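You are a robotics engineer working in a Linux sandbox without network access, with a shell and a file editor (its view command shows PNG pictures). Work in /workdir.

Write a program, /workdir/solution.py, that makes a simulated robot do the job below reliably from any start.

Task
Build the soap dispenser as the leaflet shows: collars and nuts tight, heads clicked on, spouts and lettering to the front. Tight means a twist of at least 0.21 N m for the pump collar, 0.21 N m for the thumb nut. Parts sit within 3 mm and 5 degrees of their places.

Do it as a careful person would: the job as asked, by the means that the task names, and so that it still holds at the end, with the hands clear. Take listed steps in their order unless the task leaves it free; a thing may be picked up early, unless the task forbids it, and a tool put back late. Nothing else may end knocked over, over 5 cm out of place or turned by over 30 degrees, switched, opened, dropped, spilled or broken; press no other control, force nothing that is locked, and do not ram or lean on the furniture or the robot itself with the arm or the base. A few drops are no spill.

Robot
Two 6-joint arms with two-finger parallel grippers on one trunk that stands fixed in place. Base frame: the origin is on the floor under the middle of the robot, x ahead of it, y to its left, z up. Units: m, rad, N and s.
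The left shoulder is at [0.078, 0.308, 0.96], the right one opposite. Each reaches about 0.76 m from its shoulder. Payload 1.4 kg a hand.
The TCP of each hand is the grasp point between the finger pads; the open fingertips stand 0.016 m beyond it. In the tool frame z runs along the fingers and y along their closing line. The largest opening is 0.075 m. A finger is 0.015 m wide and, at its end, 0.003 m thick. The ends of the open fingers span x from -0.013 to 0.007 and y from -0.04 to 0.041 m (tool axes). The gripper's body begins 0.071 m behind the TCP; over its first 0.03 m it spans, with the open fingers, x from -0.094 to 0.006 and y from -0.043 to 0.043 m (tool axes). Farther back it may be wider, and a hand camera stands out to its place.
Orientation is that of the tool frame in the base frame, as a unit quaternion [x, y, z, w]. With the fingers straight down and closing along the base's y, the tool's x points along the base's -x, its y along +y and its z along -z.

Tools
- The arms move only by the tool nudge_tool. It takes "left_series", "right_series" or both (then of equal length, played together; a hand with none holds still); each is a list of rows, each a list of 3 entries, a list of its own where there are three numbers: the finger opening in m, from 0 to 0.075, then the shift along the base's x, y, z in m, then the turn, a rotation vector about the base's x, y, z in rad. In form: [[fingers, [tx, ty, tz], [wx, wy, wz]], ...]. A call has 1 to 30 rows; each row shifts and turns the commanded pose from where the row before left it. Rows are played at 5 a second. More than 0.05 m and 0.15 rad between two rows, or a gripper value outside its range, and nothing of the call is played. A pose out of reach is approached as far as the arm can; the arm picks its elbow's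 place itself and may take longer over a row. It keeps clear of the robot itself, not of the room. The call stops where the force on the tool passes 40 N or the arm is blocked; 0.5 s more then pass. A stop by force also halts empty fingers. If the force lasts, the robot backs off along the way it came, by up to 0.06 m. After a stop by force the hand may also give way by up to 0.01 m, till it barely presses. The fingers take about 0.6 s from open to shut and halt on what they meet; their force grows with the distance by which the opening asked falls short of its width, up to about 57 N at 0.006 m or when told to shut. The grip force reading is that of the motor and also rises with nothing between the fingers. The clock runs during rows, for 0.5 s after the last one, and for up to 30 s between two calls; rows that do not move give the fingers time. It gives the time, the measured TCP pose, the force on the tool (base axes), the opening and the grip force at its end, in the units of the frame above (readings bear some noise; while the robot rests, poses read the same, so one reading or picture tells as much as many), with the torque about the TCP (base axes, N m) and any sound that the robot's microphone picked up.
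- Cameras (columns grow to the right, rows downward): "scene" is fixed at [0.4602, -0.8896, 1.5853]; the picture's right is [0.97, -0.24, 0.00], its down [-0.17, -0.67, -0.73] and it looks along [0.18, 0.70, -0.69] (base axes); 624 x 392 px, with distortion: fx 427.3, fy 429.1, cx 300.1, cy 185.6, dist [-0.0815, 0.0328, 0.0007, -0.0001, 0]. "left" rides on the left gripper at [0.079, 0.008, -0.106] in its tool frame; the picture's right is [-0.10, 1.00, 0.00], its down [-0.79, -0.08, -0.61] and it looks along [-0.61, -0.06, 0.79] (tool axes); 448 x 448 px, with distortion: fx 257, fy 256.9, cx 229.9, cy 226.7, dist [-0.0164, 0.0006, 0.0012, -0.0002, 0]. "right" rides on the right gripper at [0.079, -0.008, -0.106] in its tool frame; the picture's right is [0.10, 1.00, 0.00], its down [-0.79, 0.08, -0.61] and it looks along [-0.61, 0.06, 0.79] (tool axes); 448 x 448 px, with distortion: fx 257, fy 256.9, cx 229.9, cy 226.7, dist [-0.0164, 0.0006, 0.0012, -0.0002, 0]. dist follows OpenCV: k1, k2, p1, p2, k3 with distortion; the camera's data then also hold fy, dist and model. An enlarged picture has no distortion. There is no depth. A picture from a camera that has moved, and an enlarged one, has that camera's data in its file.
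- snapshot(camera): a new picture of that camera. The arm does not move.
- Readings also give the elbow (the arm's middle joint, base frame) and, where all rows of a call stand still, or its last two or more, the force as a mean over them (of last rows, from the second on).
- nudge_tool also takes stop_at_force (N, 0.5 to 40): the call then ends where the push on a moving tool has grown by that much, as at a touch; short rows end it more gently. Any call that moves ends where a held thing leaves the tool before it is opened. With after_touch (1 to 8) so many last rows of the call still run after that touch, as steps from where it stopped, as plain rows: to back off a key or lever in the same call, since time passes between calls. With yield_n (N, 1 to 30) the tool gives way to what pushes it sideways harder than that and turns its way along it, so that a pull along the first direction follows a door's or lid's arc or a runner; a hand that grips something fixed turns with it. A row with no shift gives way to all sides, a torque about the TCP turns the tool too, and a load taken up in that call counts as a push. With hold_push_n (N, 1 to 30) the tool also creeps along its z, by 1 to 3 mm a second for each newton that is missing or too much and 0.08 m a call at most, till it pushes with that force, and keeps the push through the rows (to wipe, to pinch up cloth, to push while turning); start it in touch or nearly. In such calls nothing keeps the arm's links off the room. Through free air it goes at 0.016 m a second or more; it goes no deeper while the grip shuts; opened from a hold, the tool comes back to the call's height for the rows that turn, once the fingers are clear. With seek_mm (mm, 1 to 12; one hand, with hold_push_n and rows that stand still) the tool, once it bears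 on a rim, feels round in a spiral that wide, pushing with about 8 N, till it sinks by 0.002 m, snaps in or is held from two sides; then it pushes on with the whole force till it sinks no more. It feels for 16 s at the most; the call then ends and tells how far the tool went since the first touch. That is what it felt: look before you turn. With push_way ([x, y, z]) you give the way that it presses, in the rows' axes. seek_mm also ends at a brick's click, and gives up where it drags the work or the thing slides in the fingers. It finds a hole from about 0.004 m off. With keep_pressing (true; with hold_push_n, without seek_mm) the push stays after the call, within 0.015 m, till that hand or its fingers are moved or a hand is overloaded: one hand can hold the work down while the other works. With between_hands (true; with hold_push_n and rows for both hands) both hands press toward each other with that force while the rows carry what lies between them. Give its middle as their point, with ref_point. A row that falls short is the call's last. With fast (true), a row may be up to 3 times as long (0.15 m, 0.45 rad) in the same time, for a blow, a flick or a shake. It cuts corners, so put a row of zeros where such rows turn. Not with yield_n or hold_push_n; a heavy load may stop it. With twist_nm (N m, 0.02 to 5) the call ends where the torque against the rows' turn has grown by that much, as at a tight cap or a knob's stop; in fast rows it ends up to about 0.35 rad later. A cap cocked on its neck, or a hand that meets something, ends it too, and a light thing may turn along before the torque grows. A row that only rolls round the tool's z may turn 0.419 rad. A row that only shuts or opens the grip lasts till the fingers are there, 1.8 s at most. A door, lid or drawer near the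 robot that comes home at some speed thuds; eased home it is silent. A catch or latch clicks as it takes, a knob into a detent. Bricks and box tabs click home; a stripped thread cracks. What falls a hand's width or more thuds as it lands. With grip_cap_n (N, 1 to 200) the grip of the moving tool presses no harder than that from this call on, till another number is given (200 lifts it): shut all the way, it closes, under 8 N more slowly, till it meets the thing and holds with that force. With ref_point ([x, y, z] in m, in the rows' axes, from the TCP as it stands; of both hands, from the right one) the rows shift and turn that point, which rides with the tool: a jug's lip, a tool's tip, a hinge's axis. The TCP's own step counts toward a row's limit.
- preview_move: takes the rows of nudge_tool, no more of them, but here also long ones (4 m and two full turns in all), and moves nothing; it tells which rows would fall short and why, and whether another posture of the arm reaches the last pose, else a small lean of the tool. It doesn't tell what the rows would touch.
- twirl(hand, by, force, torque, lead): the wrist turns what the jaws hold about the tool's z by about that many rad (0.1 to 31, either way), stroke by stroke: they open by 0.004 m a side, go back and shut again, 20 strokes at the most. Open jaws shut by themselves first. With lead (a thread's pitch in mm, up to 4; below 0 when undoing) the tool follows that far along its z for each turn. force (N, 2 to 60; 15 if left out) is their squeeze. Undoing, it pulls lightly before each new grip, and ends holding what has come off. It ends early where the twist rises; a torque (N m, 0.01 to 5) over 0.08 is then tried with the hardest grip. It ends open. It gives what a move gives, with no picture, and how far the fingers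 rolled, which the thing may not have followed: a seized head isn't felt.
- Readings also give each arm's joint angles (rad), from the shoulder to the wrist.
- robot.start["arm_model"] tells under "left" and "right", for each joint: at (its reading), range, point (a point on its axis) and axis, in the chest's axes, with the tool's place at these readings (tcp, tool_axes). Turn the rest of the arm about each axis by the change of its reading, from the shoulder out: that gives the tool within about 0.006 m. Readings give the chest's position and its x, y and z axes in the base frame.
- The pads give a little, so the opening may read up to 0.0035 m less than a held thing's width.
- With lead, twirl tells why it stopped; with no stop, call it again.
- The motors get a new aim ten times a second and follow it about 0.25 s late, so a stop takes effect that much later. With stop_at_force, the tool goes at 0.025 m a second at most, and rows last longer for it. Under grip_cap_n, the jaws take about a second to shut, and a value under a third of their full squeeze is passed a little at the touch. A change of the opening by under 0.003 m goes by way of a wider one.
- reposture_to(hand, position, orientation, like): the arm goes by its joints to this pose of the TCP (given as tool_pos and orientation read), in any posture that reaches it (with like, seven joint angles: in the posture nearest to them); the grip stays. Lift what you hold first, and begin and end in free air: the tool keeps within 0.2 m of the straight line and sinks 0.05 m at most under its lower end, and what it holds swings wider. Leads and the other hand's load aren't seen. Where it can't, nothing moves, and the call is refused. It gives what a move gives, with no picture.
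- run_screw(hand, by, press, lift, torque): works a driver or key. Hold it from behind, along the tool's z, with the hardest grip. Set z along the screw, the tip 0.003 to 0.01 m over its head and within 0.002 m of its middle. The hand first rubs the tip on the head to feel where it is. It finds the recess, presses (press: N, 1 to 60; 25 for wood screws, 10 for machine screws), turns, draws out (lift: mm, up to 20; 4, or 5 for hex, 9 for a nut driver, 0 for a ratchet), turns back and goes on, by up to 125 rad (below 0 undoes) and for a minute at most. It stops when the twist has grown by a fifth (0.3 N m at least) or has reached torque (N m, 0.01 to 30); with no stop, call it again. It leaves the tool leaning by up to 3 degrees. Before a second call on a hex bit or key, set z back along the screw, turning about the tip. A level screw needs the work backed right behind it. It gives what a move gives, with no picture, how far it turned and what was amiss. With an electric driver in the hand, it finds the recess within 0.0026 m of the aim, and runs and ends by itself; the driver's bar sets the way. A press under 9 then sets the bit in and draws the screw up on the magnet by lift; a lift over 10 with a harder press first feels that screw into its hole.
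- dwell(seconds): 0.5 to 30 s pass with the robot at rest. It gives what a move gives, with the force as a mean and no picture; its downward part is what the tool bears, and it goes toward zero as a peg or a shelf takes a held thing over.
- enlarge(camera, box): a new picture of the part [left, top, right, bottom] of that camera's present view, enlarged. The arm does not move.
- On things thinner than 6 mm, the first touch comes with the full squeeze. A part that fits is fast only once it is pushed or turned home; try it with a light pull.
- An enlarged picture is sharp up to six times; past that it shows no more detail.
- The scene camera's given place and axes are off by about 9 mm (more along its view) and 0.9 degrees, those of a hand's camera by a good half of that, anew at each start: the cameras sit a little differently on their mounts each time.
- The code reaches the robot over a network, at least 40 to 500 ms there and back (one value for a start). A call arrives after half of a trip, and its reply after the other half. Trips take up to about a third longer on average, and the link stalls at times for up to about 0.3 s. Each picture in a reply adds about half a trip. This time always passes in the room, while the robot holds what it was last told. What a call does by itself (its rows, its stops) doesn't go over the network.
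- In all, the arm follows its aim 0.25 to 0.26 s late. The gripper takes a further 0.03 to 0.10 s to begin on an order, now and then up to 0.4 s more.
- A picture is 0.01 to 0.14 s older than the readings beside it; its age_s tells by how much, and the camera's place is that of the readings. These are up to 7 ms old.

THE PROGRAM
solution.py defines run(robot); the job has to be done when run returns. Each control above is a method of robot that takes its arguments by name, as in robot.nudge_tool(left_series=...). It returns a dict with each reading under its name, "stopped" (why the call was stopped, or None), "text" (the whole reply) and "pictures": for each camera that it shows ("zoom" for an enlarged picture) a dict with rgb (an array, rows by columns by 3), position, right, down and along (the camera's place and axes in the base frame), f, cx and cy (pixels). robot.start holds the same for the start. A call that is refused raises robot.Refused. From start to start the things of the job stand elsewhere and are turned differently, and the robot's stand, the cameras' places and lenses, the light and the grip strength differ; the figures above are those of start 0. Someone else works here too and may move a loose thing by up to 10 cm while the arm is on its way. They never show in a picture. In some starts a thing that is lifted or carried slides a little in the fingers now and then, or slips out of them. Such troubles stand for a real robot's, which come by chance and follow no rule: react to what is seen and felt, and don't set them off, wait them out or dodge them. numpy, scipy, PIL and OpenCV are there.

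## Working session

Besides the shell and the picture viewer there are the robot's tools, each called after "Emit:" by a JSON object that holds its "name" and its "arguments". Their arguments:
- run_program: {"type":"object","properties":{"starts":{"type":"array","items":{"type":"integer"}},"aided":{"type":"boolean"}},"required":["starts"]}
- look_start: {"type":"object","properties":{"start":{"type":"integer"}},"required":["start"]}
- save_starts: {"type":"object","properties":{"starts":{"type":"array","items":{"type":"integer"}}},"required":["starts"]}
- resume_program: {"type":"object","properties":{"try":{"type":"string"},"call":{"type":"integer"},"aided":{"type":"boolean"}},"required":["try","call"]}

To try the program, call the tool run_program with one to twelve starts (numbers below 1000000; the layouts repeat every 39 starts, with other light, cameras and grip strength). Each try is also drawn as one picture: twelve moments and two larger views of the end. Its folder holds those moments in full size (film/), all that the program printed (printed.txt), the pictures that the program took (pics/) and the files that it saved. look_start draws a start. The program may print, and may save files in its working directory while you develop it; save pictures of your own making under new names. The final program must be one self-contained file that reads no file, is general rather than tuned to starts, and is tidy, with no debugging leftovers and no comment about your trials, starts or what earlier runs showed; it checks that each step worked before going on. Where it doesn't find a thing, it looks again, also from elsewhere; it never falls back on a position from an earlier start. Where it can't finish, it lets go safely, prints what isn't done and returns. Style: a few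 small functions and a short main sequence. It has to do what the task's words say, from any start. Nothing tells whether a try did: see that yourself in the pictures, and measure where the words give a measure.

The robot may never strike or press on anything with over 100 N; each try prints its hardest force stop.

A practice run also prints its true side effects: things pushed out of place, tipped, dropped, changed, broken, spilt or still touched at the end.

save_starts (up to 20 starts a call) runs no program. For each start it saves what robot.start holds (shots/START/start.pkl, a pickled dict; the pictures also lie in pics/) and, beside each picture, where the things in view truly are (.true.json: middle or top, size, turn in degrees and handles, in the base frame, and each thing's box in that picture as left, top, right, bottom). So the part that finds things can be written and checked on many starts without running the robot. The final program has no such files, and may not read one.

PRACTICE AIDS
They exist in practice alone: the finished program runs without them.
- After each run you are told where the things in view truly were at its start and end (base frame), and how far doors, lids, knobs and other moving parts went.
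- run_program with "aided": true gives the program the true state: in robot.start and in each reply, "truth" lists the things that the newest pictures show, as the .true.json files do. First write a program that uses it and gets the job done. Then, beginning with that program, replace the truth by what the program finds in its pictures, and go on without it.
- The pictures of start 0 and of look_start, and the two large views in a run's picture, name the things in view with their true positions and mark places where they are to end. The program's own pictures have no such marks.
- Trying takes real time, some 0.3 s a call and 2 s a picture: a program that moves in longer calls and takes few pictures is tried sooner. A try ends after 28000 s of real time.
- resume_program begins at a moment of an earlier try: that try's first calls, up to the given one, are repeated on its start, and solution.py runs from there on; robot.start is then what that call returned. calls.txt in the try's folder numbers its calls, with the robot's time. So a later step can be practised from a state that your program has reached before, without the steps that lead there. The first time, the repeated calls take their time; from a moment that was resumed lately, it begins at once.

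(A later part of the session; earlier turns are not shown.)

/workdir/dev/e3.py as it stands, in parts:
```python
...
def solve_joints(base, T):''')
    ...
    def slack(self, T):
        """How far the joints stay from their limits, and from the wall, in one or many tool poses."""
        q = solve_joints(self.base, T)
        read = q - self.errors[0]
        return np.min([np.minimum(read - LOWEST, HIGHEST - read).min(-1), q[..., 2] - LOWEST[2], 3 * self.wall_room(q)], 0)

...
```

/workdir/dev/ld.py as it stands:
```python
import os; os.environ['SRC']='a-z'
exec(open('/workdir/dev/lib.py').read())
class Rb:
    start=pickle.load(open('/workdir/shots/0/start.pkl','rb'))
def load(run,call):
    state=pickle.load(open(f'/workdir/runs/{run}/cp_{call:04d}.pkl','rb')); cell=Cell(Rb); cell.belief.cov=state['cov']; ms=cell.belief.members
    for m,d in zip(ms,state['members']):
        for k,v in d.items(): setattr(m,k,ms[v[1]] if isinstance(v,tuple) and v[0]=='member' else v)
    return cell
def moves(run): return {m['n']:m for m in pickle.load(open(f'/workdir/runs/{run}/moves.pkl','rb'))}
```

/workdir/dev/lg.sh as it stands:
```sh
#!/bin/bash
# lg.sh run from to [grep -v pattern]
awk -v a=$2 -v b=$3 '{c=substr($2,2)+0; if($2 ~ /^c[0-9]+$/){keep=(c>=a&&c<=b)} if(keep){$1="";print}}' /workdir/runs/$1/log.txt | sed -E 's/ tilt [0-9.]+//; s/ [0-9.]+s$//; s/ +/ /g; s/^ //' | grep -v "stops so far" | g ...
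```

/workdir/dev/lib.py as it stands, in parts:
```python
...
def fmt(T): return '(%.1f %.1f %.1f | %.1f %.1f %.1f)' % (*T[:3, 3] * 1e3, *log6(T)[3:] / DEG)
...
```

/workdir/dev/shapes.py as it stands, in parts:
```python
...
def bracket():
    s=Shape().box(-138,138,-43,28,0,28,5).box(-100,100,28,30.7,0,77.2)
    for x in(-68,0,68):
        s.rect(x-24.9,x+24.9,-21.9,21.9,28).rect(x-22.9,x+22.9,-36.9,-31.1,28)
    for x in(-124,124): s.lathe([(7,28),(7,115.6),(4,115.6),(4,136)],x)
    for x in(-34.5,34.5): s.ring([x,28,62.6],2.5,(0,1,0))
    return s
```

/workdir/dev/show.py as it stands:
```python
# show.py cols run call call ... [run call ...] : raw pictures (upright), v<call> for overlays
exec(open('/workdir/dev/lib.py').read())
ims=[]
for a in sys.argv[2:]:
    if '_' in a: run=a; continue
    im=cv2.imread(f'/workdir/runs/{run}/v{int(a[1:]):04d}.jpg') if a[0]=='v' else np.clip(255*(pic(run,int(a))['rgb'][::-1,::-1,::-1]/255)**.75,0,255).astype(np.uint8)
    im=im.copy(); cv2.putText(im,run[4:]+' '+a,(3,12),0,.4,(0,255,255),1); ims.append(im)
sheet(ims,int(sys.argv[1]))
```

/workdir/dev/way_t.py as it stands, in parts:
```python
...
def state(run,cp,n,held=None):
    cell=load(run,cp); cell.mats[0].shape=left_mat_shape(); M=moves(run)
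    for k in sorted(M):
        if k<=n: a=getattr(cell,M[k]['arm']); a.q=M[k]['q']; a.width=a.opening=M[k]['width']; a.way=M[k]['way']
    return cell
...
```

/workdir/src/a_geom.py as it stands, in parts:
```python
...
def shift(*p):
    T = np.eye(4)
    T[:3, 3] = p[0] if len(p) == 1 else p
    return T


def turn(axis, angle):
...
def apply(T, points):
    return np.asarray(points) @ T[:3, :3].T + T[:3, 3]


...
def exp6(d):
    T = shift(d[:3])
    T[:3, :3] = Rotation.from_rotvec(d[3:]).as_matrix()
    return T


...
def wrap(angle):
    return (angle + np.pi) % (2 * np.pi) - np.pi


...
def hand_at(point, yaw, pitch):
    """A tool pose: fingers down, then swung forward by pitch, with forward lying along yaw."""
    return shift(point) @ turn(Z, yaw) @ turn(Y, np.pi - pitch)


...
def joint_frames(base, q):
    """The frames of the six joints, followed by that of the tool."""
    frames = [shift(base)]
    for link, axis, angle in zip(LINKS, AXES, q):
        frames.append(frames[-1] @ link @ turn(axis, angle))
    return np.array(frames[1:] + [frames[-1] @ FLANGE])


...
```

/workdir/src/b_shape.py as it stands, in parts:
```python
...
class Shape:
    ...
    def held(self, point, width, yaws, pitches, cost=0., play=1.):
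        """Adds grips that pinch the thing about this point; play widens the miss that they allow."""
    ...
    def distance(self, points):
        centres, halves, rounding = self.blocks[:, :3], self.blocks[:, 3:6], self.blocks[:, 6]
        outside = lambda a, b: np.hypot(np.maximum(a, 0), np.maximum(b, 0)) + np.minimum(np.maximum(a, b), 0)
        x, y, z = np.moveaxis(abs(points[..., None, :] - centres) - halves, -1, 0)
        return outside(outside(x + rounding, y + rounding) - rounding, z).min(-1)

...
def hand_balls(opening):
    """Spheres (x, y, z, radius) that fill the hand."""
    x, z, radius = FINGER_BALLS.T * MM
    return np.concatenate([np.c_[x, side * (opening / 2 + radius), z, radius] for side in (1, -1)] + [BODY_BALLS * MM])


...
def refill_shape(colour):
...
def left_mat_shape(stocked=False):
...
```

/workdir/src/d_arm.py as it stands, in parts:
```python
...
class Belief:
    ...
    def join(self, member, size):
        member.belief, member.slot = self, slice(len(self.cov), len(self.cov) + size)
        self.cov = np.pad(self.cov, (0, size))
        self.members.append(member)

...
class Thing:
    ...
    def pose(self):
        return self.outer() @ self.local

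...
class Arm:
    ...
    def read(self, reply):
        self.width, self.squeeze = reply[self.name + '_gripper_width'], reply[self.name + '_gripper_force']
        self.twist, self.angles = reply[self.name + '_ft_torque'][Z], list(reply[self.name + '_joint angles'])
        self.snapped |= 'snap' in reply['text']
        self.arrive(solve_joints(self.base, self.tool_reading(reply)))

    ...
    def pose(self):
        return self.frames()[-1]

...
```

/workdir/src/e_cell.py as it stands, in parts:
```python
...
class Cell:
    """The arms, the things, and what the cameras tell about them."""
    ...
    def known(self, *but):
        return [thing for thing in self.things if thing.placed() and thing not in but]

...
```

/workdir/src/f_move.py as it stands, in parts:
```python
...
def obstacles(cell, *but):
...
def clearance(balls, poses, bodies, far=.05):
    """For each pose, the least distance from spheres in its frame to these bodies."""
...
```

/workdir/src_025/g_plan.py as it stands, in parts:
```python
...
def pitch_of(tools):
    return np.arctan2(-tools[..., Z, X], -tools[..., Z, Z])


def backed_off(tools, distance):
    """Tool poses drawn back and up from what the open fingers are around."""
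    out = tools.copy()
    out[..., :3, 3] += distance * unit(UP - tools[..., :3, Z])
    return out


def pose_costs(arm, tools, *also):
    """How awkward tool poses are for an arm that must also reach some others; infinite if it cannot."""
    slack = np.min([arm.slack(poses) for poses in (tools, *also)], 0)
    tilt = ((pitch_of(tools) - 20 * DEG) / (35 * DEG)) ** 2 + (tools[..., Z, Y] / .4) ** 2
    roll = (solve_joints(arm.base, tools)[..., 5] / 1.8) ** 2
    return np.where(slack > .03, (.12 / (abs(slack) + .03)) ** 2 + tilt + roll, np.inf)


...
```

View /workdir/dev/v.png

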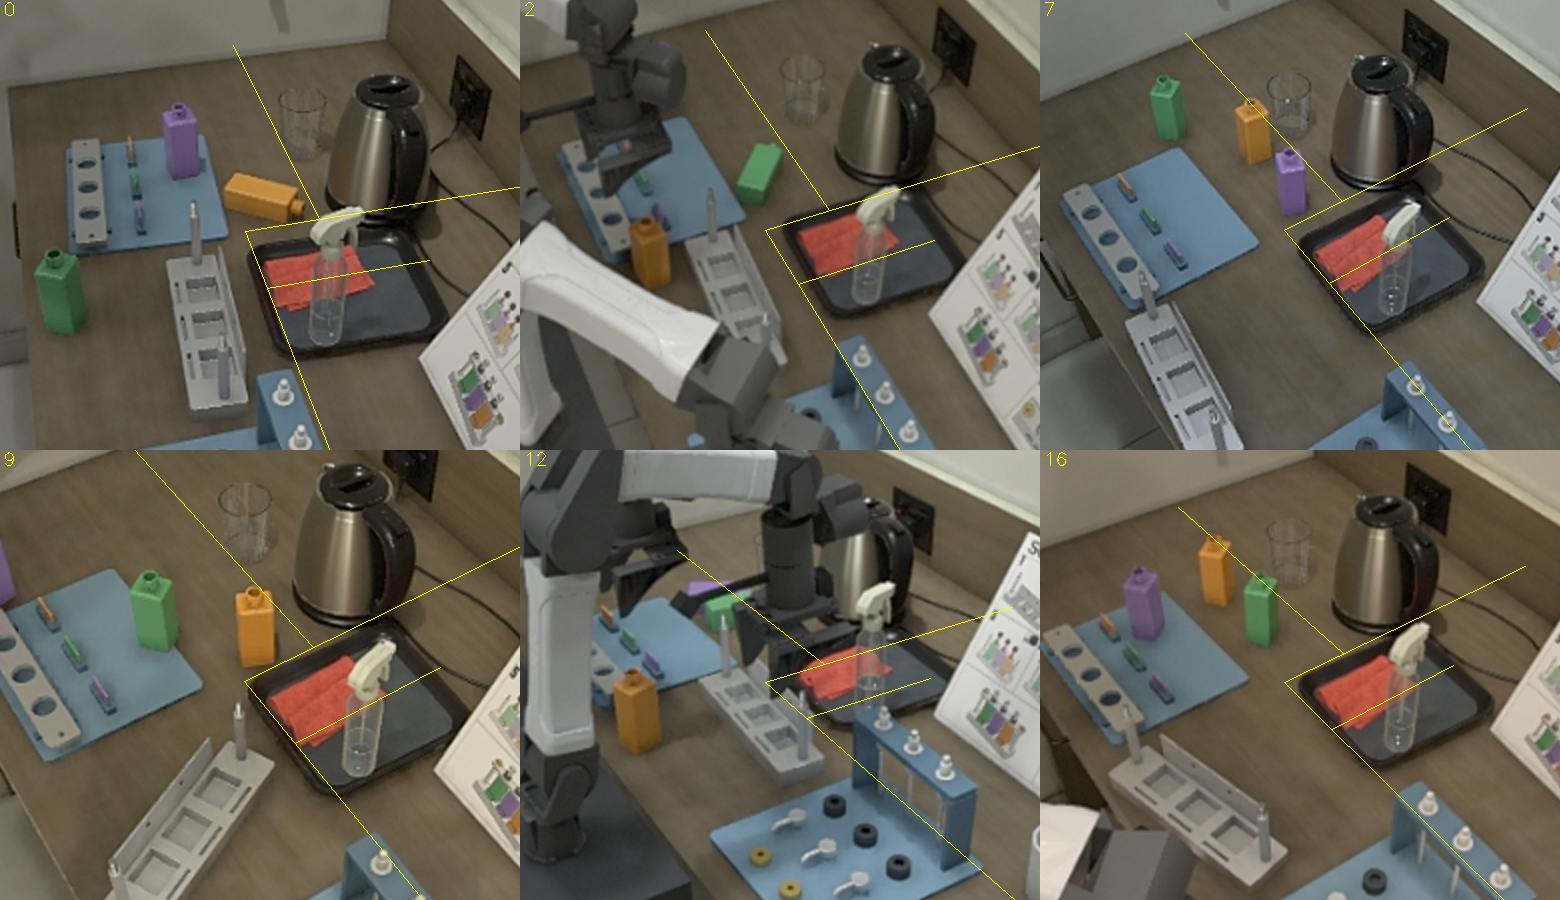

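```bash
cd /workdir && cat dev/ed.py; ls runs/025_start39/cp*; cat > dev/far.py <<'E'
__name__='x'; exec(open('/workdir/dev/way_t.py').read())
cell=load('025_start39',int(sys.argv[1])); cell.mats[0].shape=left_mat_shape(); cell.left.wall=apply(cell.mats[1].pose(),[-.1,WALL,0])[Y]
th=cell.refills[2]; print(fmt(th.pose()), [(t.name,fmt(t.pose())) for t in cell.refills+[cell.bracket]]); a=cell.left
G=th.shape.grips; tools=th.pose()@np.array([g.tool for g in G])
s=[a.slack(T) for T in (tools,shift(0,0,.022)@tools,backed_off(tools,.06))]
low=(tools[...,Z,:3]@BODY_BALLS[:,:3].T-BODY_BALLS[:,3]).min(-1)*MM+tools[...,Z,3]-TABLE
for k in np.argsort(-s[0]+(low<0))[:12]:
    print(k,G[k].width,apply(G[k].tool,PINCH)[2].round(3),'pitch %.0f'%(pitch_of(tools[k])/DEG),np.round([x[k] for x in s],3),'low %.3f'%low[k],solve_joints(a.base,tools[k]),[ (n,round(1e3*float(clearance(hand_balls(G[k].width+.012),tools[k][None],[b])[0]))) for n,b in zip(['trunk','room']+[t.name for t in cell.known(th)],obstacles(cell,th)) if clearance(hand_balls(G[k].width+.012),tools[k][None],[b])[0]<.012])
E
python3 dev/far.py $(ls runs/025_start39/cp* | tail -1 | sed -E 's/.*cp_0*([0-9]+).pkl/\1/')
```

```text
def sub(p,*pairs):
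    p=p if p[0]=='/' else '/workdir/src/'+p; s=open(p).read()
    for a,b in zip(pairs[::2],pairs[1::2]):
        if isinstance(a,tuple): i=s.index(a[0]); a=s[i:s.index(a[1],i) if a[1] else None]
        assert s.count(a)==1,(s.count(a),a); s=s.replace(a,b)
    open(p,'w').write(s)
runs/025_start39/cp_0071.pkl
runs/025_start39/cp_0117.pkl
runs/025_start39/cp_0263.pkl
runs/025_start39/cp_0347.pkl
runs/025_start39/cp_0422.pkl
runs/025_start39/cp_0478.pkl
(707.3 211.3 770.9 | 27.9 86.8 -27.7) [('green refill', '(429.9 490.4 750.0 | 0.5 0.5 20.3)'), ('purple refill', '(644.9 295.8 757.8 | 0.1 0.2 -84.0)'), ('orange refill', '(707.3 211.3 770.9 | 27.9 86.8 -27.7)'), ('bracket', '(469.7 -61.1 751.8 | -0.3 0.2 -3.1)')]
122 0.048 0.062 pitch -6 [-0.15 -0.15 -0.15] low 0.088 [-0.21  1.5  -1.33 -0.07  0.04 -0.41] [('room', -48)]
124 0.048 0.062 pitch 18 [-0.15 -0.15 -0.15] low 0.087 [-0.17  1.48 -1.33 -0.43 -0.13 -0.43] [('room', -19), ('purple refill', 6)]
125 0.048 0.062 pitch 30 [-0.15 -0.15 -0.15] low 0.060 [-0.14  1.49 -1.33 -0.63 -0.23 -0.42] [('room', -4), ('purple refill', -4)]
123 0.048 0.062 pitch 6 [-0.15 -0.15 -0.15] low 0.101 [-0.19  1.48 -1.33 -0.25 -0.04 -0.43] [('room', -33)]
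126 0.048 0.062 pitch 42 [-0.15 -0.15 -0.15] low 0.030 [-0.12  1.52 -1.33 -0.86 -0.33 -0.39] [('purple refill', -11)]
242 0.048 0.03 pitch 30 [-0.15 -0.15 -0.15] low 0.060 [-0.12  1.48 -1.33 -0.62 -0.24 -0.44] [('purple refill', -20)]
22 0.048 0.088 pitch 42 [-0.15 -0.15 -0.15] low 0.030 [-0.14  1.52 -1.33 -0.87 -0.31 -0.37] [('room', -7), ('purple refill', 6)]
20 0.048 0.088 pitch 18 [-0.15 -0.15 -0.15] low 0.087 [-0.18  1.48 -1.33 -0.44 -0.13 -0.42] [('room', -40)]
19 0.048 0.088 pitch 6 [-0.15 -0.15 -0.15] low 0.101 [-0.21  1.48 -1.33 -0.25 -0.04 -0.41] [('room', -50)]
18 0.048 0.088 pitch -6 [-0.15 -0.15 -0.15] low 0.088 [-0.22  1.5  -1.33 -0.07  0.04 -0.39] [('room', -51)]
21 0.048 0.088 pitch 30 [-0.15 -0.15 -0.15] low 0.060 [-0.16  1.49 -1.33 -0.64 -0.22 -0.4 ] [('room', -24)]
239 0.048 0.03 pitch -6 [-0.15 -0.15 -0.15] low 0.088 [-0.19  1.5  -1.33 -0.07  0.04 -0.42] [('room', -22)]
```

```bash
cd /workdir && cat > dev/far2.py <<'E'
exec(open('/workdir/dev/ld.py').read())
cell=Cell(Rb); a=cell.left; a.errors[0]=0; rng=np.random.default_rng(1)
def base():
    s=refill_shape('green'); s.grips=[]; return s
def body(zs,step,skews=(0,),off=0):
    s=base(); 
    for z in zs:
        for w,yaws in ((48,(0,180)),(42,(90,270))):
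            for yaw in yaws:
                for p in range(-180,180,step):
                    T=hand_at(np.array([0,0,z])*MM,yaw*DEG,p*DEG)
                    side=turn(Z,yaw*DEG)[:3,X]*np.sign(np.sin(p*DEG))   # direction in which the fingers point, across the bottle
                    for k in skews:
                        R=exp6(np.r_[0,0,0,side*k*DEG]); P=shift(0,0,z*MM)@shift(-off*MM*side)@R@shift(0,0,-z*MM)@T@shift(-PINCH)
                        b=hand_balls(.075 if k else w*MM+.006)
                        if (s.distance(apply(P,b[:,:3]))>b[:,3]).all(): s.grips.append(Grip(P,w*MM))
    return s.grips
sets={'now':refill_shape('green').grips,
 'body fine':body((15,30,62,94),6,off=6),
 'neck':base().held((0,0,119),23,AROUND,range(-60,121,10)).grips,
 'skew':body((20,88),6,(-25,25),6)}
print({k:len(v) for k,v in sets.items()})
sh=refill_shape('green'); res=[]
for i in range(600):
    Xr=rng.choice([.495,.545,.595,.645]); Y0=rng.choice([-.435,-.385,-.385,-.335,-.335,-.285,-.235]); x=rng.uniform(.06,.12) if rng.random()<.6 else rng.uniform(-.08,.03); y=rng.uniform(.49,.85)
    if np.hypot(Xr+x-.06,Y0+y-.3)>.72: continue
    yaw=rng.uniform(-np.pi,np.pi); T=shift(Xr+x,Y0+y,TABLE)@turn(Z,yaw)@sh.rests[1+i%2]; a.wall=Y0+1.03; ok=[]
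    for G in sets.values():
        tools=T@np.array([g.tool for g in G]); c=pose_costs(a,tools,shift(0,0,.022)@tools,backed_off(tools,.06)); f=np.isfinite(c)
        w=np.array([g.width for g in G]); good=False
        for k in np.flatnonzero(f):
            b=hand_balls(w[k]+.012)
            if (apply(tools[k],b[:,:3])[:,Z]-b[:,3]).min()>TABLE+.002: good=True; break
        ok.append(good)
    line=np.arctan2(Y0+y-.3,Xr+x-.06); res.append((np.hypot(Xr+x-.06,Y0+y-.3),abs(wrap(np.arctan2(T[1,2],T[0,2])-line))/DEG,*ok))
R=np.array(res); print(len(R),'now',R[:,2].mean(),'+fine',R[:,2:4].max(1).mean(),'+neck',R[:,2:5].max(1).mean(),'+skew',R[:,2:6].max(1).mean(),'fine+skew',R[:,[2,3,5]].max(1).mean())
for cols in ([2],[2,3],[2,3,4],[2,3,4,5]):
    print(cols)
    for d in np.arange(.5,.72,.03): print('%.2f'%d,' '.join('%4s'%('%.1f'%R[m][:,cols].max(1).mean() if (m:=(R[:,0]>d)&(R[:,0]<d+.03)&(R[:,1]>p)&(R[:,1]<p+20)).any() else '-') for p in range(0,180,20)))
E
python3 dev/far2.py
```

```text
{'now': 422, 'body fine': 862, 'neck': 388, 'skew': 672}
595 now 0.8789915966386554 +fine 0.9042016806722689 +neck 0.9647058823529412 +skew 0.9815126050420168 fine+skew 0.9529411764705882
[2]
0.50  1.0  1.0  1.0  1.0  0.9  1.0  1.0  1.0  1.0
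0.53  1.0  1.0  1.0  1.0  0.8  1.0  1.0  1.0  1.0
0.56  1.0  1.0  1.0  0.8  0.9  1.0  1.0  1.0  1.0
0.59  1.0  1.0  1.0  0.0  1.0  1.0  1.0  1.0  1.0
0.62  1.0  1.0  1.0  0.0  0.4  1.0  1.0  1.0  1.0
0.65  1.0  0.5  0.3  0.0  0.6  0.9  0.7  0.9  1.0
0.68  1.0  0.4  0.0  0.0  0.0  1.0  0.5  0.5  0.9
0.71  1.0    -  0.0  0.0  0.0  0.0    -    -    -
[2, 3]
0.50  1.0  1.0  1.0  1.0  0.9  1.0  1.0  1.0  1.0
0.53  1.0  1.0  1.0  1.0  0.8  1.0  1.0  1.0  1.0
0.56  1.0  1.0  1.0  0.8  0.9  1.0  1.0  1.0  1.0
0.59  1.0  1.0  1.0  0.0  1.0  1.0  1.0  1.0  1.0
0.62  1.0  1.0  1.0  0.0  0.4  1.0  1.0  1.0  1.0
0.65  1.0  1.0  0.6  0.0  0.6  0.9  1.0  1.0  1.0
0.68  1.0  0.9  0.0  0.0  0.0  1.0  0.5  0.9  1.0
0.71  1.0    -  0.0  0.0  0.0  0.0    -    -    -
[2, 3, 4]
0.50  1.0  1.0  1.0  1.0  1.0  1.0  1.0  1.0  1.0
0.53  1.0  1.0  1.0  1.0  1.0  1.0  1.0  1.0  1.0
0.56  1.0  1.0  1.0  1.0  1.0  1.0  1.0  1.0  1.0
0.59  1.0  1.0  1.0  1.0  1.0  1.0  1.0  1.0  1.0
0.62  1.0  1.0  1.0  0.8  1.0  1.0  1.0  1.0  1.0
0.65  1.0  1.0  0.6  0.5  1.0  1.0  1.0  1.0  1.0
0.68  1.0  0.9  0.0  0.1  1.0  1.0  1.0  1.0  1.0
0.71  1.0    -  0.0  0.0  1.0  1.0    -    -    -
[2, 3, 4, 5]
0.50  1.0  1.0  1.0  1.0  1.0  1.0  1.0  1.0  1.0
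0.53  1.0  1.0  1.0  1.0  1.0  1.0  1.0  1.0  1.0
0.56  1.0  1.0  1.0  1.0  1.0  1.0  1.0  1.0  1.0
0.59  1.0  1.0  1.0  1.0  1.0  1.0  1.0  1.0  1.0
0.62  1.0  1.0  1.0  1.0  1.0  1.0  1.0  1.0  1.0
0.65  1.0  1.0  1.0  0.5  1.0  1.0  1.0  1.0  1.0
0.68  1.0  1.0  0.7  0.1  1.0  1.0  1.0  1.0  1.0
0.71  1.0    -  0.0  0.0  1.0  1.0    -    -    -
```

```bash
cd /workdir && grep -H "plan .*refill" runs/025_*/log.txt | sed -E 's/runs.025_start//; s/.log.txt: *[0-9.]+//' | cut -c1-150 | awk '$7!="w48"||$8!="z88"' | head -70
```

```text
40 c104 plan orange refill right w48 z62 yaw 51 pitch 18 slack 0.63 -> yaw -80 pitch 18 slack 0.37 (500.2 -253.5 771.1 | -76.6 64.3 76.6) 7.0s
40 c354 plan orange refill left w42 z88 yaw 10 pitch 36 slack 0.65 -> yaw -83 pitch 36 slack 0.54 final 0.2s
40 c398 plan purple refill left w23 z119 yaw 10 pitch 35 slack 0.41 -> yaw -83 pitch 35 slack 0.82 final 0.2s
40 c491 plan green refill left w47 z90 yaw 1 pitch 16 slack 0.01 -> yaw 19 pitch 36 slack 0.54 final 0.2s
40 c498 plan green refill left w47 z90 yaw -0 pitch 16 slack 0.01 -> yaw 19 pitch 36 slack 0.54 final 0.2s
40 c505 plan green refill left w47 z90 yaw -0 pitch 17 slack 0.01 -> yaw 19 pitch 36 slack 0.55 final 0.2s
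40 c512 plan green refill left w47 z90 yaw -0 pitch 17 slack 0.01 -> yaw 19 pitch 36 slack 0.54 final 0.2s
40 c519 plan green refill left w47 z90 yaw -0 pitch 17 slack 0.01 -> yaw 19 pitch 36 slack 0.54 final 0.2s
40 c526 plan green refill left w47 z90 yaw -0 pitch 17 slack 0.01 -> yaw 19 pitch 36 slack 0.54 final 0.1s
40 c528 plan green refill left w47 z90 yaw -0 pitch 17 slack 0.01 -> yaw 20 pitch 36 slack 1.22 final 2.0s
42 c291 plan purple refill left w42 z88 yaw 8 pitch 42 slack 0.33 -> yaw -40 pitch 42 slack 0.61 (348.2 560.4 774.1 | 83.7 39.0 39.0) 4.7s
42 c312 plan purple refill left w42 z62 yaw 8 pitch 42 slack 0.67 -> yaw -80 pitch 42 slack 0.86 (520.2 120.0 774.1 | 89.8 7.9 7.9) 4.5s
42 c335 plan purple refill right w23 z119 yaw -80 pitch -28 slack 0.23 -> yaw -259 pitch 62 slack 0.47 final 4.7s
42 c382 plan green refill left w48 z62 yaw 59 pitch 30 slack 0.40 -> yaw -40 pitch 30 slack 0.61 (348.6 560.3 771.1 | 31.3 86.0 -31.3) 4.2s
43 c311 plan orange refill left w42 z88 yaw 83 pitch 24 slack 0.77 -> yaw -85 pitch 24 slack 0.68 final 0.2s
47 c79 plan green refill left w42 z88 yaw -28 pitch 24 slack 1.10 -> yaw 50 pitch 24 slack 1.14 final 2.1s
47 c341 plan purple refill left w42 z88 yaw 1 pitch 24 slack 0.49 -> yaw -82 pitch 24 slack 0.99 final 0.1s
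47 c405 plan green refill left w42 z88 yaw 48 pitch 24 slack 1.12 -> yaw -82 pitch 24 slack 0.98 final 0.2s
51 c306 plan purple refill left w48 z62 yaw -31 pitch 30 slack 0.98 -> yaw 0 pitch 30 slack 0.61 (263.2 489.3 771.1 | 0.0 90.0 0.0) 5.6s
51 c375 plan green refill left w42 z62 yaw -9 pitch 30 slack 1.03 -> yaw -20 pitch 30 slack 0.79 (285.5 511.1 774.1 | 77.6 54.3 54.3) 5.3s
51 c400 plan green refill left w42 z88 yaw -20 pitch -19 slack 0.45 -> yaw -103 pitch 72 slack 0.21 final 0.2s
52 c67 plan green refill left w42 z88 yaw -27 pitch 24 slack 1.06 -> yaw 30 pitch 24 slack 1.07 final 1.7s
52 c313 plan purple refill left w23 z119 yaw 13 pitch 62 slack 0.62 -> yaw -69 pitch 62 slack 0.92 final 0.2s
52 c334 plan purple refill left w23 z119 yaw -18 pitch 62 slack 0.71 -> yaw -100 pitch 62 slack 0.48 final 0.2s
52 c735 plan purple refill left w22 z118 yaw -0 pitch 15 slack 0.08 -> yaw -102 pitch 67 slack 0.36 final 0.1s
52 c840 plan purple refill left w23 z118 yaw -105 pitch 90 slack -0.07 -> yaw -102 pitch 69 slack 0.35 final 0.1s
52 c854 plan purple refill left w22 z118 yaw 1 pitch 16 slack 0.08 -> yaw -102 pitch 69 slack 0.35 final 0.1s
52 c867 plan purple refill left w22 z118 yaw 0 pitch 15 slack 0.06 -> yaw -101 pitch 69 slack 0.35 final 0.1s
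52 c881 plan purple refill left w22 z118 yaw 0 pitch 15 slack 0.08 -> yaw -101 pitch 69 slack 0.35 final 0.1s
52 c889 plan purple refill left w22 z118 yaw -101 pitch 69 slack 0.36 -> yaw -8 pitch 69 slack 0.98 final 0.8s
54 c79 plan orange refill left w42 z88 yaw -1 pitch 24 slack 0.78 -> yaw 50 pitch 24 slack 1.06 final 2.0s
54 c112 plan purple refill left w42 z88 yaw -270 pitch 24 slack 0.72 -> yaw 30 pitch 24 slack 0.69 final 1.5s
54 c284 plan orange refill left w42 z88 yaw 50 pitch 24 slack 1.05 -> yaw -93 pitch 24 slack 0.67 final 0.2s
54 c323 plan purple refill left w42 z88 yaw 30 pitch 24 slack 0.69 -> yaw -93 pitch 24 slack 0.72 final 0.2s
55 c222 plan orange refill left w23 z119 yaw 37 pitch 62 slack 0.19 -> yaw -77 pitch 62 slack 0.76 final 4.1s
55 c272 plan purple refill left w23 z119 yaw 53 pitch 35 slack 0.43 -> yaw -62 pitch 35 slack 0.42 final 0.2s
56 c83 plan purple refill left w42 z88 yaw -19 pitch 24 slack 0.86 -> yaw -10 pitch 24 slack 0.86 final 2.0s
58 c258 plan orange refill left w42 z30 yaw 20 pitch 42 slack 0.44 -> yaw -80 pitch 42 slack 0.88 (520.6 67.5 774.1 | 89.8 7.9 7.9) 4.1s
58 c282 plan orange refill right w42 z88 yaw -80 pitch -30 slack 0.30 -> yaw -261 pitch 60 slack 0.45 final 0.2s
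58 c340 plan purple refill left w23 z119 yaw 1 pitch 50 slack 0.75 -> yaw -51 pitch 50 slack 0.93 final 0.2s
```

```bash
cd /workdir && dev/lg.sh 025_start40 80 94 "settle|withdraw" 170; dev/lg.sh 025_start42 291 302 "settle|withdraw" 170; dev/lg.sh 025_start58 450 462 "settle|withdraw" 170;  dev/lg.sh 025_start43 1040 1052 "settle|withdraw" 170; dev/lg.sh 025_start51 940 951 "settle|withdraw" 170; python3 - <<'E'
exec(open('/workdir/dev/ld.py').read())
np.set_printoptions(precision=3)
for run,a,b in (('025_start40',86,94),('025_start42',294,302),('025_start52',314,323),('025_start43',1043,1052),('025_start51',942,951)):
    M=moves(run); print(run)
    for n in range(a,b+1):
        if n in M: m=M[n]; print(' ',n,m['q'],m['lag'],m['force'])
E
```

```text
c80 discover r nut 2 none
c82 discover r nut 2 sc 0.55 tint 1.00 n 36 sur 0.2 (346.5 -355.3 758.0 | -0.0 -0.0 0.6)
c84 discover r nut 2 sc 0.38 tint 1.00 n 213 sur 2.5 (348.1 -355.0 759.4 | -0.0 0.2 7.1)
c84 CHECKPOINT survey
c84 make_room
c84 park orange refill
c84 plan orange refill right w48 z88 yaw 51 pitch 18 slack 0.84 -> yaw -80 pitch 18 slack 0.31 (499.9 -252.2 771.1 | -76.6 64.3 76.6)
c84 pick right orange refill
c86 fit r orange refill OK sc 0.50 tint 1.00 n 332 sur 3.1 moved (1.28 -5.59 -1.62 | -0.02 -0.07 -0.40) truth [ 8.4 -8.6 -0.1]
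c88 fit r orange refill OK sc 0.46 tint 1.00 n 355 sur 3.9 moved (0.53 -2.24 -0.68 | -0.18 0.02 -0.01) truth [ 7.7 -7. -0.2]
c94 trim 6 (3.54 6.65 -14.86 | 0.39 -0.74 0.27) -> (3.62 5.41 -14.60 | -0.77 -1.25 -0.25)
c94 TROUBLE in pick the fingers do not get around the orange refill
c94 FAILED make_room : the fingers do not get around the orange refill
c94 recover
c291 fit l bracket OK sc 0.50 tint 0.93 n 565 sur 6.6 moved (-0.12 -1.96 0.28 | -0.16 -0.17 -0.16) truth [-3.6 -3. 1.4]
c291 fit l orange plate OK sc 0.58 tint 1.00 n 164 sur 1.0 moved (-0.03 -0.05 0.02 | -0.04 0.01 0.03) truth [-4.9 -3. 1. ]
c291 fit l orange refill OK sc 0.45 tint 0.97 n 265 sur 4.8 moved (0.36 0.17 -0.55 | 0.04 0.52 0.02) truth [-4.4 -3.2 1.1]
c291 SEAT orange refill True (0.2 0.2 -0.4 | 0.0 0.5 0.0) sd [0.4 0.4 0.5] true [405. -80. 817.] yaw 87
c291 CHECKPOINT orange refill
c291 plan purple refill left w42 z88 yaw 8 pitch 42 slack 0.33 -> yaw -40 pitch 42 slack 0.61 (348.2 560.4 774.1 | 83.7 39.0 39.0)
c291 pick left purple refill
c294 fit l purple refill OK sc 0.64 tint 1.00 n 217 sur 3.2 moved (-1.68 -1.63 -3.57 | 0.33 -0.16 0.26) truth [ 1.4 -8. -0.4]
c296 fit l purple refill OK sc 0.62 tint 1.00 n 319 sur 0.3 moved (-0.50 -0.16 -0.15 | 0.09 0.15 0.02) truth [ 1.5 -8.3 -0.4]
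c302 trim 6 (-3.44 -3.02 -4.30 | -0.19 0.92 0.10) -> (2.46 0.29 9.78 | 1.37 -0.52 0.88)
c302 TROUBLE in pick the fingers do not get around the purple refill
c302 FAILED purple refill : the fingers do not get around the purple refill
c302 recover
c450 > left hand out of reach, approached as far as the arm can: row 1 (row 1: joint 4 at its end (1 is at the shoulder); short by 0.031 m and 0.052 rad)
c450 > hardest press of base, trunk or arm so far: 47 N
c451 fit l bracket OK sc 0.36 tint 0.99 n 665 sur 4.8 moved (2.19 1.74 -6.44 | 0.57 0.28 -0.01) truth [ 2.8 -9.1 0.7]
c451 plan green refill left w48 z88 yaw -40 pitch -19 slack 0.36 -> yaw 9 pitch 71 slack 0.49 final
c451 pick left green refill
c452 > left hand out of reach, approached as far as the arm can: row 1 (row 1: joint 4 at its end (1 is at the shoulder); short by 0.048 m and 0.017 rad)
c452 > hardest press of base, trunk or arm so far: 47 N
c453 fit l green refill OK sc 0.52 tint 1.00 n 173 sur 1.8 moved (-0.20 -1.19 0.97 | -0.23 -0.27 -0.12) truth [14. -6.3 -0.4]
c454 > left hand out of reach, approached as far as the arm can: row 1 (row 1: joint 4 at its end (1 is at the shoulder); short by 0.021 m and 0.14 rad)
c454 > hardest press of base, trunk or arm so far: 47 N
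c455 > left hand out of reach, approached as far as the arm can: row 1 (row 1: joint 4 at its end (1 is at the shoulder); short by 0.025 m and 0.017 rad)
c455 > hardest press of base, trunk or arm so far: 47 N
c456 fit l green refill OK sc 0.52 tint 1.00 n 172 sur 2.5 moved (-0.07 -0.45 1.13 | 0.18 -0.29 -0.08) truth [14.2 -7.1 -0.2]
c457 > left hand out of reach, approached as far as the arm can: row 1 (row 1: joint 4 at its end (1 is at the shoulder); short by 0.033 m and 0.14 rad)
c457 > hardest press of base, trunk or arm so far: 47 N
c458 > left hand out of reach, approached as far as the arm can: row 1 (row 1: joint 4 at its end (1 is at the shoulder); short by 0.04 m and 0.07 rad)
c458 > hardest press of base, trunk or arm so far: 47 N
c459 > left hand out of reach, approached as far as the arm can: row 2 (row 2: joint 4 at its end (1 is at the shoulder); short by 0.016 m and 0.035 rad)
c459 > hardest press of base, trunk or arm so far: 47 N
c460 > hardest press of base, trunk or arm so far: 47 N
c461 > hardest press of base, trunk or arm so far: 47 N
c462 > hardest press of base, trunk or arm so far: 47 N
c462 trim 6 (36.64 -35.88 -191.75 | 40.07 45.89 1.91) -> (39.91 -32.46 -171.71 | 39.13 45.56 2.30)
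c462 TROUBLE in pick the fingers do not get around the green refill
c462 FAILED green refill : the fingers do not get around the green refill
c462 recover
c1040 fit l bracket OK sc 0.62 tint 1.00 n 216 sur 0.3 moved (0.09 -0.04 0.01 | -0.00 -0.02 -0.09) truth [ 5.7 -4.6 0.3]
c1040 fit l green refill BAD none moved (0.00 0.00 0.00 | 0.00 0.00 0.00) truth [ 6.5 -4.4 -1. ]
c1040 fit l purple refill BAD none moved (0.00 0.00 0.00 | 0.00 0.00 0.00) truth [ 5.6 -4. -0.8]
c1040 fit l orange refill BAD none moved (0.00 0.00 0.00 | 0.00 0.00 0.00) truth [ 5.3 -4. -0.7]
c1040 fit l insert 1 OK sc 0.57 tint 1.00 n 88 sur 1.8 moved (-0.01 1.31 -0.04 | 0.15 -0.00 -0.01) truth [ 6.5 -4.1 -0.2]
c1040 fit l insert 2 BAD none moved (0.00 0.00 0.00 | 0.00 0.00 0.00) truth [ 6.6 -4.7 -0.1]
c1040 fit l insert 3 BAD none moved (0.00 0.00 0.00 | 0.00 0.00 0.00) truth [ 5.4 -3.6 0.1]
c1040 fit l collar 1 OK sc 0.38 tint 1.00 n 260 sur 1.3 moved (-0.06 -0.18 0.06 | 0.00 -0.04 0.02) truth [ 6.5 -3.7 0.3]
c1040 fit l collar 2 OK sc 0.18 tint 1.00 n 53 sur 0.0 moved (0.00 0.00 0.07 | -0.00 0.01 0.00) truth [ 6. -3.5 0.5]
c1040 fit l collar 3 BAD none moved (0.00 0.00 0.00 | 0.00 0.00 0.00) truth [ 5.7 -3.5 0.5]
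c1040 fit l lock bar OK sc 0.61 tint 1.00 n 565 sur 2.4 moved (0.60 -0.30 0.01 | -0.06 0.29 -0.08) truth [ 6.5 -3.8 0.2]
c1041 fit l bracket OK sc 0.49 tint 1.00 n 37 sur 0.1 moved (0.03 0.13 -0.11 | 0.04 0.01 0.03) truth [ 5.8 -4.3 0.3]
c1041 fit l green refill BAD none moved (0.00 0.00 0.00 | 0.00 0.00 0.00) truth [ 6.5 -4.1 -1. ]
c1041 fit l purple refill BAD none moved (0.00 0.00 0.00 | 0.00 0.00 0.00) truth [ 5.7 -3.8 -0.8]
c1041 fit l orange refill BAD none moved (0.00 0.00 0.00 | 0.00 0.00 0.00) truth [ 5.5 -3.7 -0.7]
c1041 fit l insert 1 BAD none moved (0.00 0.00 0.00 | 0.00 0.00 0.00) truth [ 6.5 -4.2 -0.3]
c1041 fit l insert 2 BAD none moved (0.00 0.00 0.00 | 0.00 0.00 0.00) truth [ 6.7 -4.8 -0.1]
c1041 fit l insert 3 OK sc 0.35 tint 1.00 n 88 sur 1.7 moved (-0.07 -0.01 0.21 | 0.02 -0.03 0.03) truth [ 5.5 -3.7 0.1]
c1041 fit l collar 1 BAD none moved (0.00 0.00 0.00 | 0.00 0.00 0.00) truth [ 6.6 -3.8 0.3]
c1041 fit l collar 2 BAD none moved (0.00 0.00 0.00 | 0.00 0.00 0.00) truth [ 6.1 -3.6 0.5]
c1041 fit l collar 3 OK sc 0.49 tint 1.00 n 167 sur 2.3 moved (-0.13 -0.07 0.11 | 0.00 -0.03 -0.00) truth [ 5.8 -3.6 0.5]
c1041 fit l lock bar OK sc 0.57 tint 1.00 n 732 sur 0.9 moved (0.16 -0.04 -0.05 | -0.04 0.00 0.16) truth [ 6.6 -3.9 0.1]
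c1041 SEAT lock bar True (0.7 -0.3 0.0 | -0.1 0.3 0.0) sd [0.1 0.3 0.4] true [400. 24. 868.] yaw 95
c1041 CHECKPOINT lock bar
c1041 plan nut 1 left w28 z10 yaw -72 pitch 30 slack 0.38 -> yaw -25 pitch 30 slack 0.83 final
c1041 pick left nut 1
c1044 fit l nut 1 OK sc 0.53 tint 1.00 n 370 sur 8.5 moved (0.16 -2.10 1.96 | -0.29 0.03 0.47)
c1046 fit l nut 1 OK sc 0.52 tint 1.00 n 376 sur 8.0 moved (2.52 0.73 1.12 | -0.11 0.02 0.00)
c1052 trim 6 (1.35 2.21 -1.06 | -0.06 0.08 0.19) -> (-3.24 5.26 -8.47 | -0.44 0.66 -0.18)
c1052 TROUBLE in pick the fingers do not get around the nut 1
c1052 FAILED nut 1 : the fingers do not get around the nut 1
c1052 recover
c940 fit r bracket BAD sc 0.31 tint 1.00 n 19 sur 0.1 moved (0.00 0.00 0.00 | 0.00 0.00 0.00) truth [11. 14.7 0. ]
c940 fit r green refill BAD none moved (0.00 0.00 0.00 | 0.00 0.00 0.00) truth [ 9.1 15.1 -1.3]
c940 fit r purple refill BAD none moved (0.00 0.00 0.00 | 0.00 0.00 0.00) truth [11.3 15.4 -0.9]
c940 fit r orange refill BAD none moved (0.00 0.00 0.00 | 0.00 0.00 0.00) truth [13. 15.2 -0.4]
c940 fit r insert 1 OK sc 0.36 tint 1.00 n 87 sur 0.2 moved (0.28 0.47 0.41 | 0.06 -0.04 -0.00) truth [ 9.5 15.2 -0.3]
c940 fit r insert 2 OK sc 0.39 tint 1.00 n 91 sur 0.5 moved (-0.21 -0.21 0.00 | 0.01 0.03 -0.08) truth [11.3 15.3 -0.1]
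c940 fit r insert 3 BAD none moved (0.00 0.00 0.00 | 0.00 0.00 0.00) truth [13.1 14.2 0.5]
c940 fit r collar 1 OK sc 0.49 tint 1.00 n 154 sur 3.3 moved (-0.01 -0.21 -0.18 | 0.01 -0.01 0.03) truth [ 9.2 15.5 0.1]
c940 fit r collar 2 BAD none moved (0.00 0.00 0.00 | 0.00 0.00 0.00) truth [11.4 15.7 0.3]
c940 fit r collar 3 BAD none moved (0.00 0.00 0.00 | 0.00 0.00 0.00) truth [13.1 15.6 0.6]
c940 fit r lock bar OK sc 0.64 tint 1.00 n 878 sur 0.5 moved (-0.03 0.12 0.05 | 0.25 0.08 0.27) truth [11.7 14.6 -0. ]
c941 fit r bracket OK sc 0.61 tint 1.00 n 251 sur 2.4 moved (0.54 -0.04 0.10 | -0.00 -0.12 0.09) truth [10.8 14.6 0.1]
c941 fit r green refill BAD none moved (0.00 0.00 0.00 | 0.00 0.00 0.00) truth [ 9. 15. -1.3]
c941 fit r purple refill BAD none moved (0.00 0.00 0.00 | 0.00 0.00 0.00) truth [11.2 15.2 -0.9]
c941 fit r orange refill BAD none moved (0.00 0.00 0.00 | 0.00 0.00 0.00) truth [12.9 15. -0.4]
c941 fit r insert 1 BAD none moved (0.00 0.00 0.00 | 0.00 0.00 0.00) truth [ 9.3 15. -0.3]
c941 fit r insert 2 OK sc 0.44 tint 1.00 n 48 sur 0.2 moved (-0.02 -0.16 0.01 | -0.02 -0.03 -0.01) truth [11.1 15.2 -0.1]
c941 fit r insert 3 OK sc 0.44 tint 1.00 n 81 sur 5.4 moved (-0.16 -1.06 0.23 | 0.04 0.03 -0.05) truth [12.7 13.4 0.4]
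c941 fit r collar 1 OK sc 0.39 tint 1.00 n 35 sur 0.1 moved (0.01 0.01 -0.05 | 0.00 -0.01 -0.00) truth [ 8.8 14.8 0.1]
c941 fit r collar 2 OK sc 0.38 tint 1.00 n 89 sur 0.8 moved (-0.05 -0.08 -0.05 | 0.02 -0.03 -0.00) truth [10.9 15. 0.3]
c941 fit r collar 3 OK sc 0.33 tint 1.00 n 161 sur 0.4 moved (0.04 0.09 -0.06 | 0.03 0.01 0.02) truth [12.7 14.9 0.5]
c941 fit r lock bar OK sc 0.59 tint 1.00 n 782 sur 3.1 moved (-0.01 0.61 -0.03 | -0.13 -0.03 0.01) truth [11.3 14.5 0. ]
c941 SEAT lock bar True (-0.1 0.6 0.1 | 0.0 0.1 0.3) sd [0.2 0.4 0.3] true [417. -94. 868.] yaw -105
c941 CHECKPOINT lock bar
c941 plan nut 1 right w28 z10 yaw -31 pitch 22 slack 0.45 -> yaw 46 pitch 22 slack 0.52 final
c941 pick right nut 1
c943 fit r nut 1 OK sc 0.61 tint 1.00 n 389 sur 2.1 moved (0.66 0.65 0.14 | 0.01 0.05 0.58)
c945 fit r nut 1 OK sc 0.67 tint 1.00 n 371 sur 0.9 moved (0.70 0.22 0.23 | -0.00 -0.01 0.40)
c946 > right hand out of reach, approached as far as the arm can: row 1 (row 1: the arm would meet the robot's body; short by 0.011 m and 0.052 rad)
c947 > right hand out of reach, approached as far as the arm can: row 1 (row 1: the arm would meet the robot's body; short by 0.02 m and 0.052 rad)
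c948 > right hand out of reach, approached as far as the arm can: row 1 (row 1: the arm would meet the robot's body; short by 0.023 m and 0.052 rad)
c949 > right hand out of reach, approached as far as the arm can: row 1 (row 1: the arm would meet the robot's body; short by 0.025 m and 0.052 rad)
c950 > right hand out of reach, approached as far as the arm can: row 1 (row 1: the arm would meet the robot's body; short by 0.024 m and 0.07 rad)
c951 > right hand out of reach, approached as far as the arm can: row 1 (row 1: the arm would meet the robot's body; short by 0.026 m and 0.07 rad)
c951 trim 6 (-2.65 0.87 -6.07 | -0.05 0.67 -0.03) -> (-1.96 0.61 -5.89 | -0.05 0.59 -0.03)
c951 TROUBLE in pick the fingers do not get around the nut 1
c951 FAILED nut 1 : the fingers do not get around the nut 1
c951 recover
025_start40
  87 [ 0.577  0.91  -0.318 -0.864  0.14   0.32 ] [ 0.006  0.053  0.018 -0.063 -0.015 -0.014] [-0.1, -2.3, 10.6]
  89 [ 0.575  0.91  -0.321 -0.863  0.144  0.319] [ 0.001  0.014  0.012 -0.053  0.008  0.002] [-0.1, -1.1, 5.9]
  90 [ 0.572  0.907 -0.315 -0.868  0.146  0.32 ] [ 0.001  0.02   0.001 -0.044  0.007  0.002] [0.6, -0.1, 6.0]
  91 [ 0.569  0.908 -0.317 -0.866  0.157  0.321] [ 0.001  0.014  0.009 -0.05  -0.002  0.001] [2.2, 1.0, 5.2]
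  92 [ 0.567  0.91  -0.319 -0.865  0.161  0.33 ] [-0.     0.014  0.009 -0.05   0.002 -0.006] [0.0, 0.1, 4.3]
  93 [ 0.565  0.907 -0.313 -0.871  0.162  0.329] [ 0.     0.019  0.001 -0.042  0.005  0.   ] [-4.0, -3.5, 4.2]
  94 [ 0.566  0.907 -0.313 -0.871  0.168  0.329] [-0.002  0.014  0.007 -0.047  0.002 -0.   ] [-0.4, -1.0, 3.7]
025_start42
  295 [ 0.14   1.265 -0.826 -1.18   0.    -0.024] [-0.009  0.03  -0.013 -0.008  0.002 -0.011] [-10.5, -0.4, 1.7]
  297 [ 0.143  1.26  -0.822 -1.155 -0.013 -0.023] [-0.001  0.005 -0.017 -0.002  0.004 -0.001] [-2.5, -1.3, 0.1]
  298 [ 0.146  1.262 -0.825 -1.169 -0.028 -0.023] [ 0.    -0.002 -0.001  0.007  0.006 -0.001] [0.5, 0.4, -0.5]
  299 [ 0.146  1.265 -0.843 -1.164 -0.027 -0.024] [ 0.002 -0.003  0.013 -0.005 -0.001 -0.   ] [-7.5, -1.5, 0.7]
  300 [ 0.144  1.284 -0.837 -1.147 -0.037 -0.022] [ 0.004 -0.016 -0.009 -0.002  0.004 -0.002] [9.0, 1.1, -1.1]
  301 [ 0.145  1.284 -0.835 -1.172 -0.031 -0.022] [ 0.002 -0.009 -0.008  0.013 -0.001  0.   ] [0.6, -0.5, -1.2]
  302 [ 0.145  1.281 -0.823 -1.172 -0.03  -0.02 ] [ 0.003 -0.004 -0.018  0.004 -0.    -0.002] [1.3, 0.2, -0.3]
025_start52
  314 [-0.231  0.909 -0.444 -1.572  0.386  0.23 ] [ 0.003  0.034  0.006 -0.012 -0.013 -0.013] [0.2, -0.2, 3.1]
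  316 [-0.221  1.032 -0.544 -1.591  0.352  0.212] [ 0.011  0.04  -0.034 -0.013 -0.018 -0.012] [-11.4, 1.9, 0.5]
  318 [-0.225  1.053 -0.556 -1.58   0.37   0.216] [ 0.004 -0.014  0.001 -0.007  0.001 -0.005] [-5.7, 1.5, -2.0]
  319 [-0.226  1.051 -0.55  -1.587  0.386  0.212] [ 0.001 -0.003 -0.015  0.001  0.002 -0.004] [-3.8, 1.6, -0.3]
  320 [-0.225  1.051 -0.553 -1.585  0.38   0.211] [ 0.001 -0.008 -0.007 -0.     0.002 -0.   ] [8.8, -1.9, 0.4]
  321 [-0.227  1.051 -0.554 -1.585  0.379  0.204] [ 0.001 -0.007 -0.009  0.001  0.005 -0.   ] [3.1, -0.4, -0.6]
  322 [-0.225  1.025 -0.551 -1.584  0.377  0.204] [ 0.001  0.02  -0.014  0.001  0.007 -0.002] [4.4, -0.3, 0.7]
  323 [-0.227  1.033 -0.556 -1.582  0.379  0.205] [ 0.003  0.007 -0.005 -0.001  0.002 -0.002] [-6.5, 2.6, -0.6]
025_start43
  1043 [-1.171  1.118 -0.749 -0.876 -0.008 -0.016] [ 0.005  0.021  0.023 -0.015 -0.009  0.005] [-0.6, -0.3, 2.6]
  1045 [-1.168  1.218 -0.826 -0.901  0.002 -0.009] [ 0.008  0.019 -0.007 -0.024  0.015  0.01 ] [-4.6, 9.9, 1.4]
  1047 [-1.167  1.214 -0.827 -0.891  0.012 -0.012] [ 0.008  0.001 -0.017  0.006  0.001 -0.005] [-0.8, 3.6, 0.6]
  1048 [-1.167  1.226 -0.845 -0.888  0.015 -0.011] [ 0.008 -0.015  0.009 -0.001 -0.001 -0.007] [-0.6, 1.8, -0.2]
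  1049 [-1.166  1.222 -0.845 -0.877  0.015 -0.01 ] [ 0.007 -0.001 -0.01   0.     0.002 -0.007] [-1.2, 1.4, -0.1]
  1050 [-1.165  1.228 -0.86  -0.877  0.014 -0.012] [ 0.007 -0.01   0.006  0.001  0.003 -0.005] [-3.2, 7.3, -0.2]
  1051 [-1.166  1.234 -0.873 -0.866  0.013 -0.011] [ 0.008 -0.006  0.004  0.002 -0.004 -0.007] [-0.7, 3.0, -0.9]
  1052 [-1.166  1.259 -0.937 -0.828  0.013 -0.012] [ 0.007 -0.025  0.054 -0.026  0.002 -0.006] [-3.7, 7.3, 0.0]
025_start51
  942 [-0.416  0.05   0.954 -1.332 -0.083 -0.047] [-0.006 -0.006  0.01   0.006 -0.004 -0.004] [-0.4, 0.3, 2.2]
  944 [-0.416  0.178  0.979 -1.482 -0.062 -0.028] [ 0.     0.013  0.01  -0.011  0.012  0.016] [0.6, 1.0, 3.2]
  946 [-0.415  0.179  0.978 -1.48  -0.062 -0.028] [-0.002 -0.001 -0.008  0.007  0.006  0.01 ] [0.1, 0.7, 2.0]
  947 [-0.415  0.179  0.979 -1.481 -0.062 -0.029] [ 0.    -0.    -0.01   0.009  0.004  0.008] [0.9, -0.1, 2.0]
  948 [-0.415  0.178  0.979 -1.481 -0.062 -0.028] [ 0.    -0.    -0.01   0.009  0.004  0.008] [0.4, 0.2, 2.2]
  949 [-0.416  0.179  0.98  -1.482 -0.062 -0.028] [ 0.    -0.001 -0.01   0.009  0.004  0.008] [0.4, 0.5, 2.9]
  950 [-0.416  0.178  0.981 -1.483 -0.062 -0.026] [ 0.001 -0.001 -0.01   0.009  0.004  0.006] [1.0, 0.5, 2.7]
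  951 [-0.416  0.178  0.981 -1.483 -0.062 -0.026] [ 0.    -0.001 -0.01   0.008  0.004  0.007] [1.3, -0.2, 3.3]
```

```bash
cd /workdir && python3 - <<'E'
__name__='x'; exec(open('/workdir/dev/way_t.py').read())
cell=state('025_start51',941,951); a=cell.right; T=joint_frames(a.base,a.q)[-1]; B=hand_balls(a.width); P=apply(T,B[:,:3]); d=cell.trunk.distance(P)-B[:,3]; k=d.argmin(); print(fmt(T),d[k],P[k],B[k]*1e3); print(fmt(a.pose()))
cell=state('025_start40',84,94); a=cell.right; print(fmt(a.pose()),a.width,[ (n,round(1e3*float(clearance(hand_balls(a.width),a.pose()[None],[b])[0]))) for n,b in zip(['trunk','room']+[t.name for t in cell.known()],obstacles(cell)) if clearance(hand_balls(a.width),a.pose()[None],[b])[0]<.04]); print(fmt(cell.refills[2].pose()),fmt(cell.bracket.pose()))
E
grep -c "meet the robot" runs/02*/log.txt | grep -v ":0"; python3 dev/show.py 3 025_start40 v86 v88 v106 v108; ls runs/025_start40/film
```

```text
(289.0 -411.1 777.7 | 36.4 158.1 -10.0) -0.003870736909107223 [ 0.19 -0.36  0.86] [  86.    0. -114.   24.]
(312.0 -405.3 782.5 | 41.4 152.5 -7.7)
(470.3 -26.8 792.4 | -70.5 148.3 13.4) 0.0662 [('room', 25), ('bracket', 1), ('orange refill', 2)]
(536.0 42.9 771.1 | 97.1 45.9 -97.1) (372.8 -102.3 750.1 | -0.1 0.1 164.7)
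runs/022_start43/log.txt:1
runs/025_start51/log.txt:6
00_0s.png
01_29s.png
02_68s.png
03_113s.png
04_166s.png
05_218s.png
06_311s.png
07_388s.png
08_545s.png
09_677s.png
10_891s.png
11_980s.png[ WARN:0@0.946] global loadsave.cpp:275 findDecoder imread_('/workdir/runs/025_start40/v0106.jpg'): can't open/read file: check file path/integrity
Traceback (most recent call last):
  File "/workdir/dev/show.py", line 7, in <module>
    im=im.copy(); cv2.putText(im,run[4:]+' '+a,(3,12),0,.4,(0,255,255),1); ims.append(im)
       ^^^^^^^
AttributeError: 'NoneType' object has no attribute 'copy'
```

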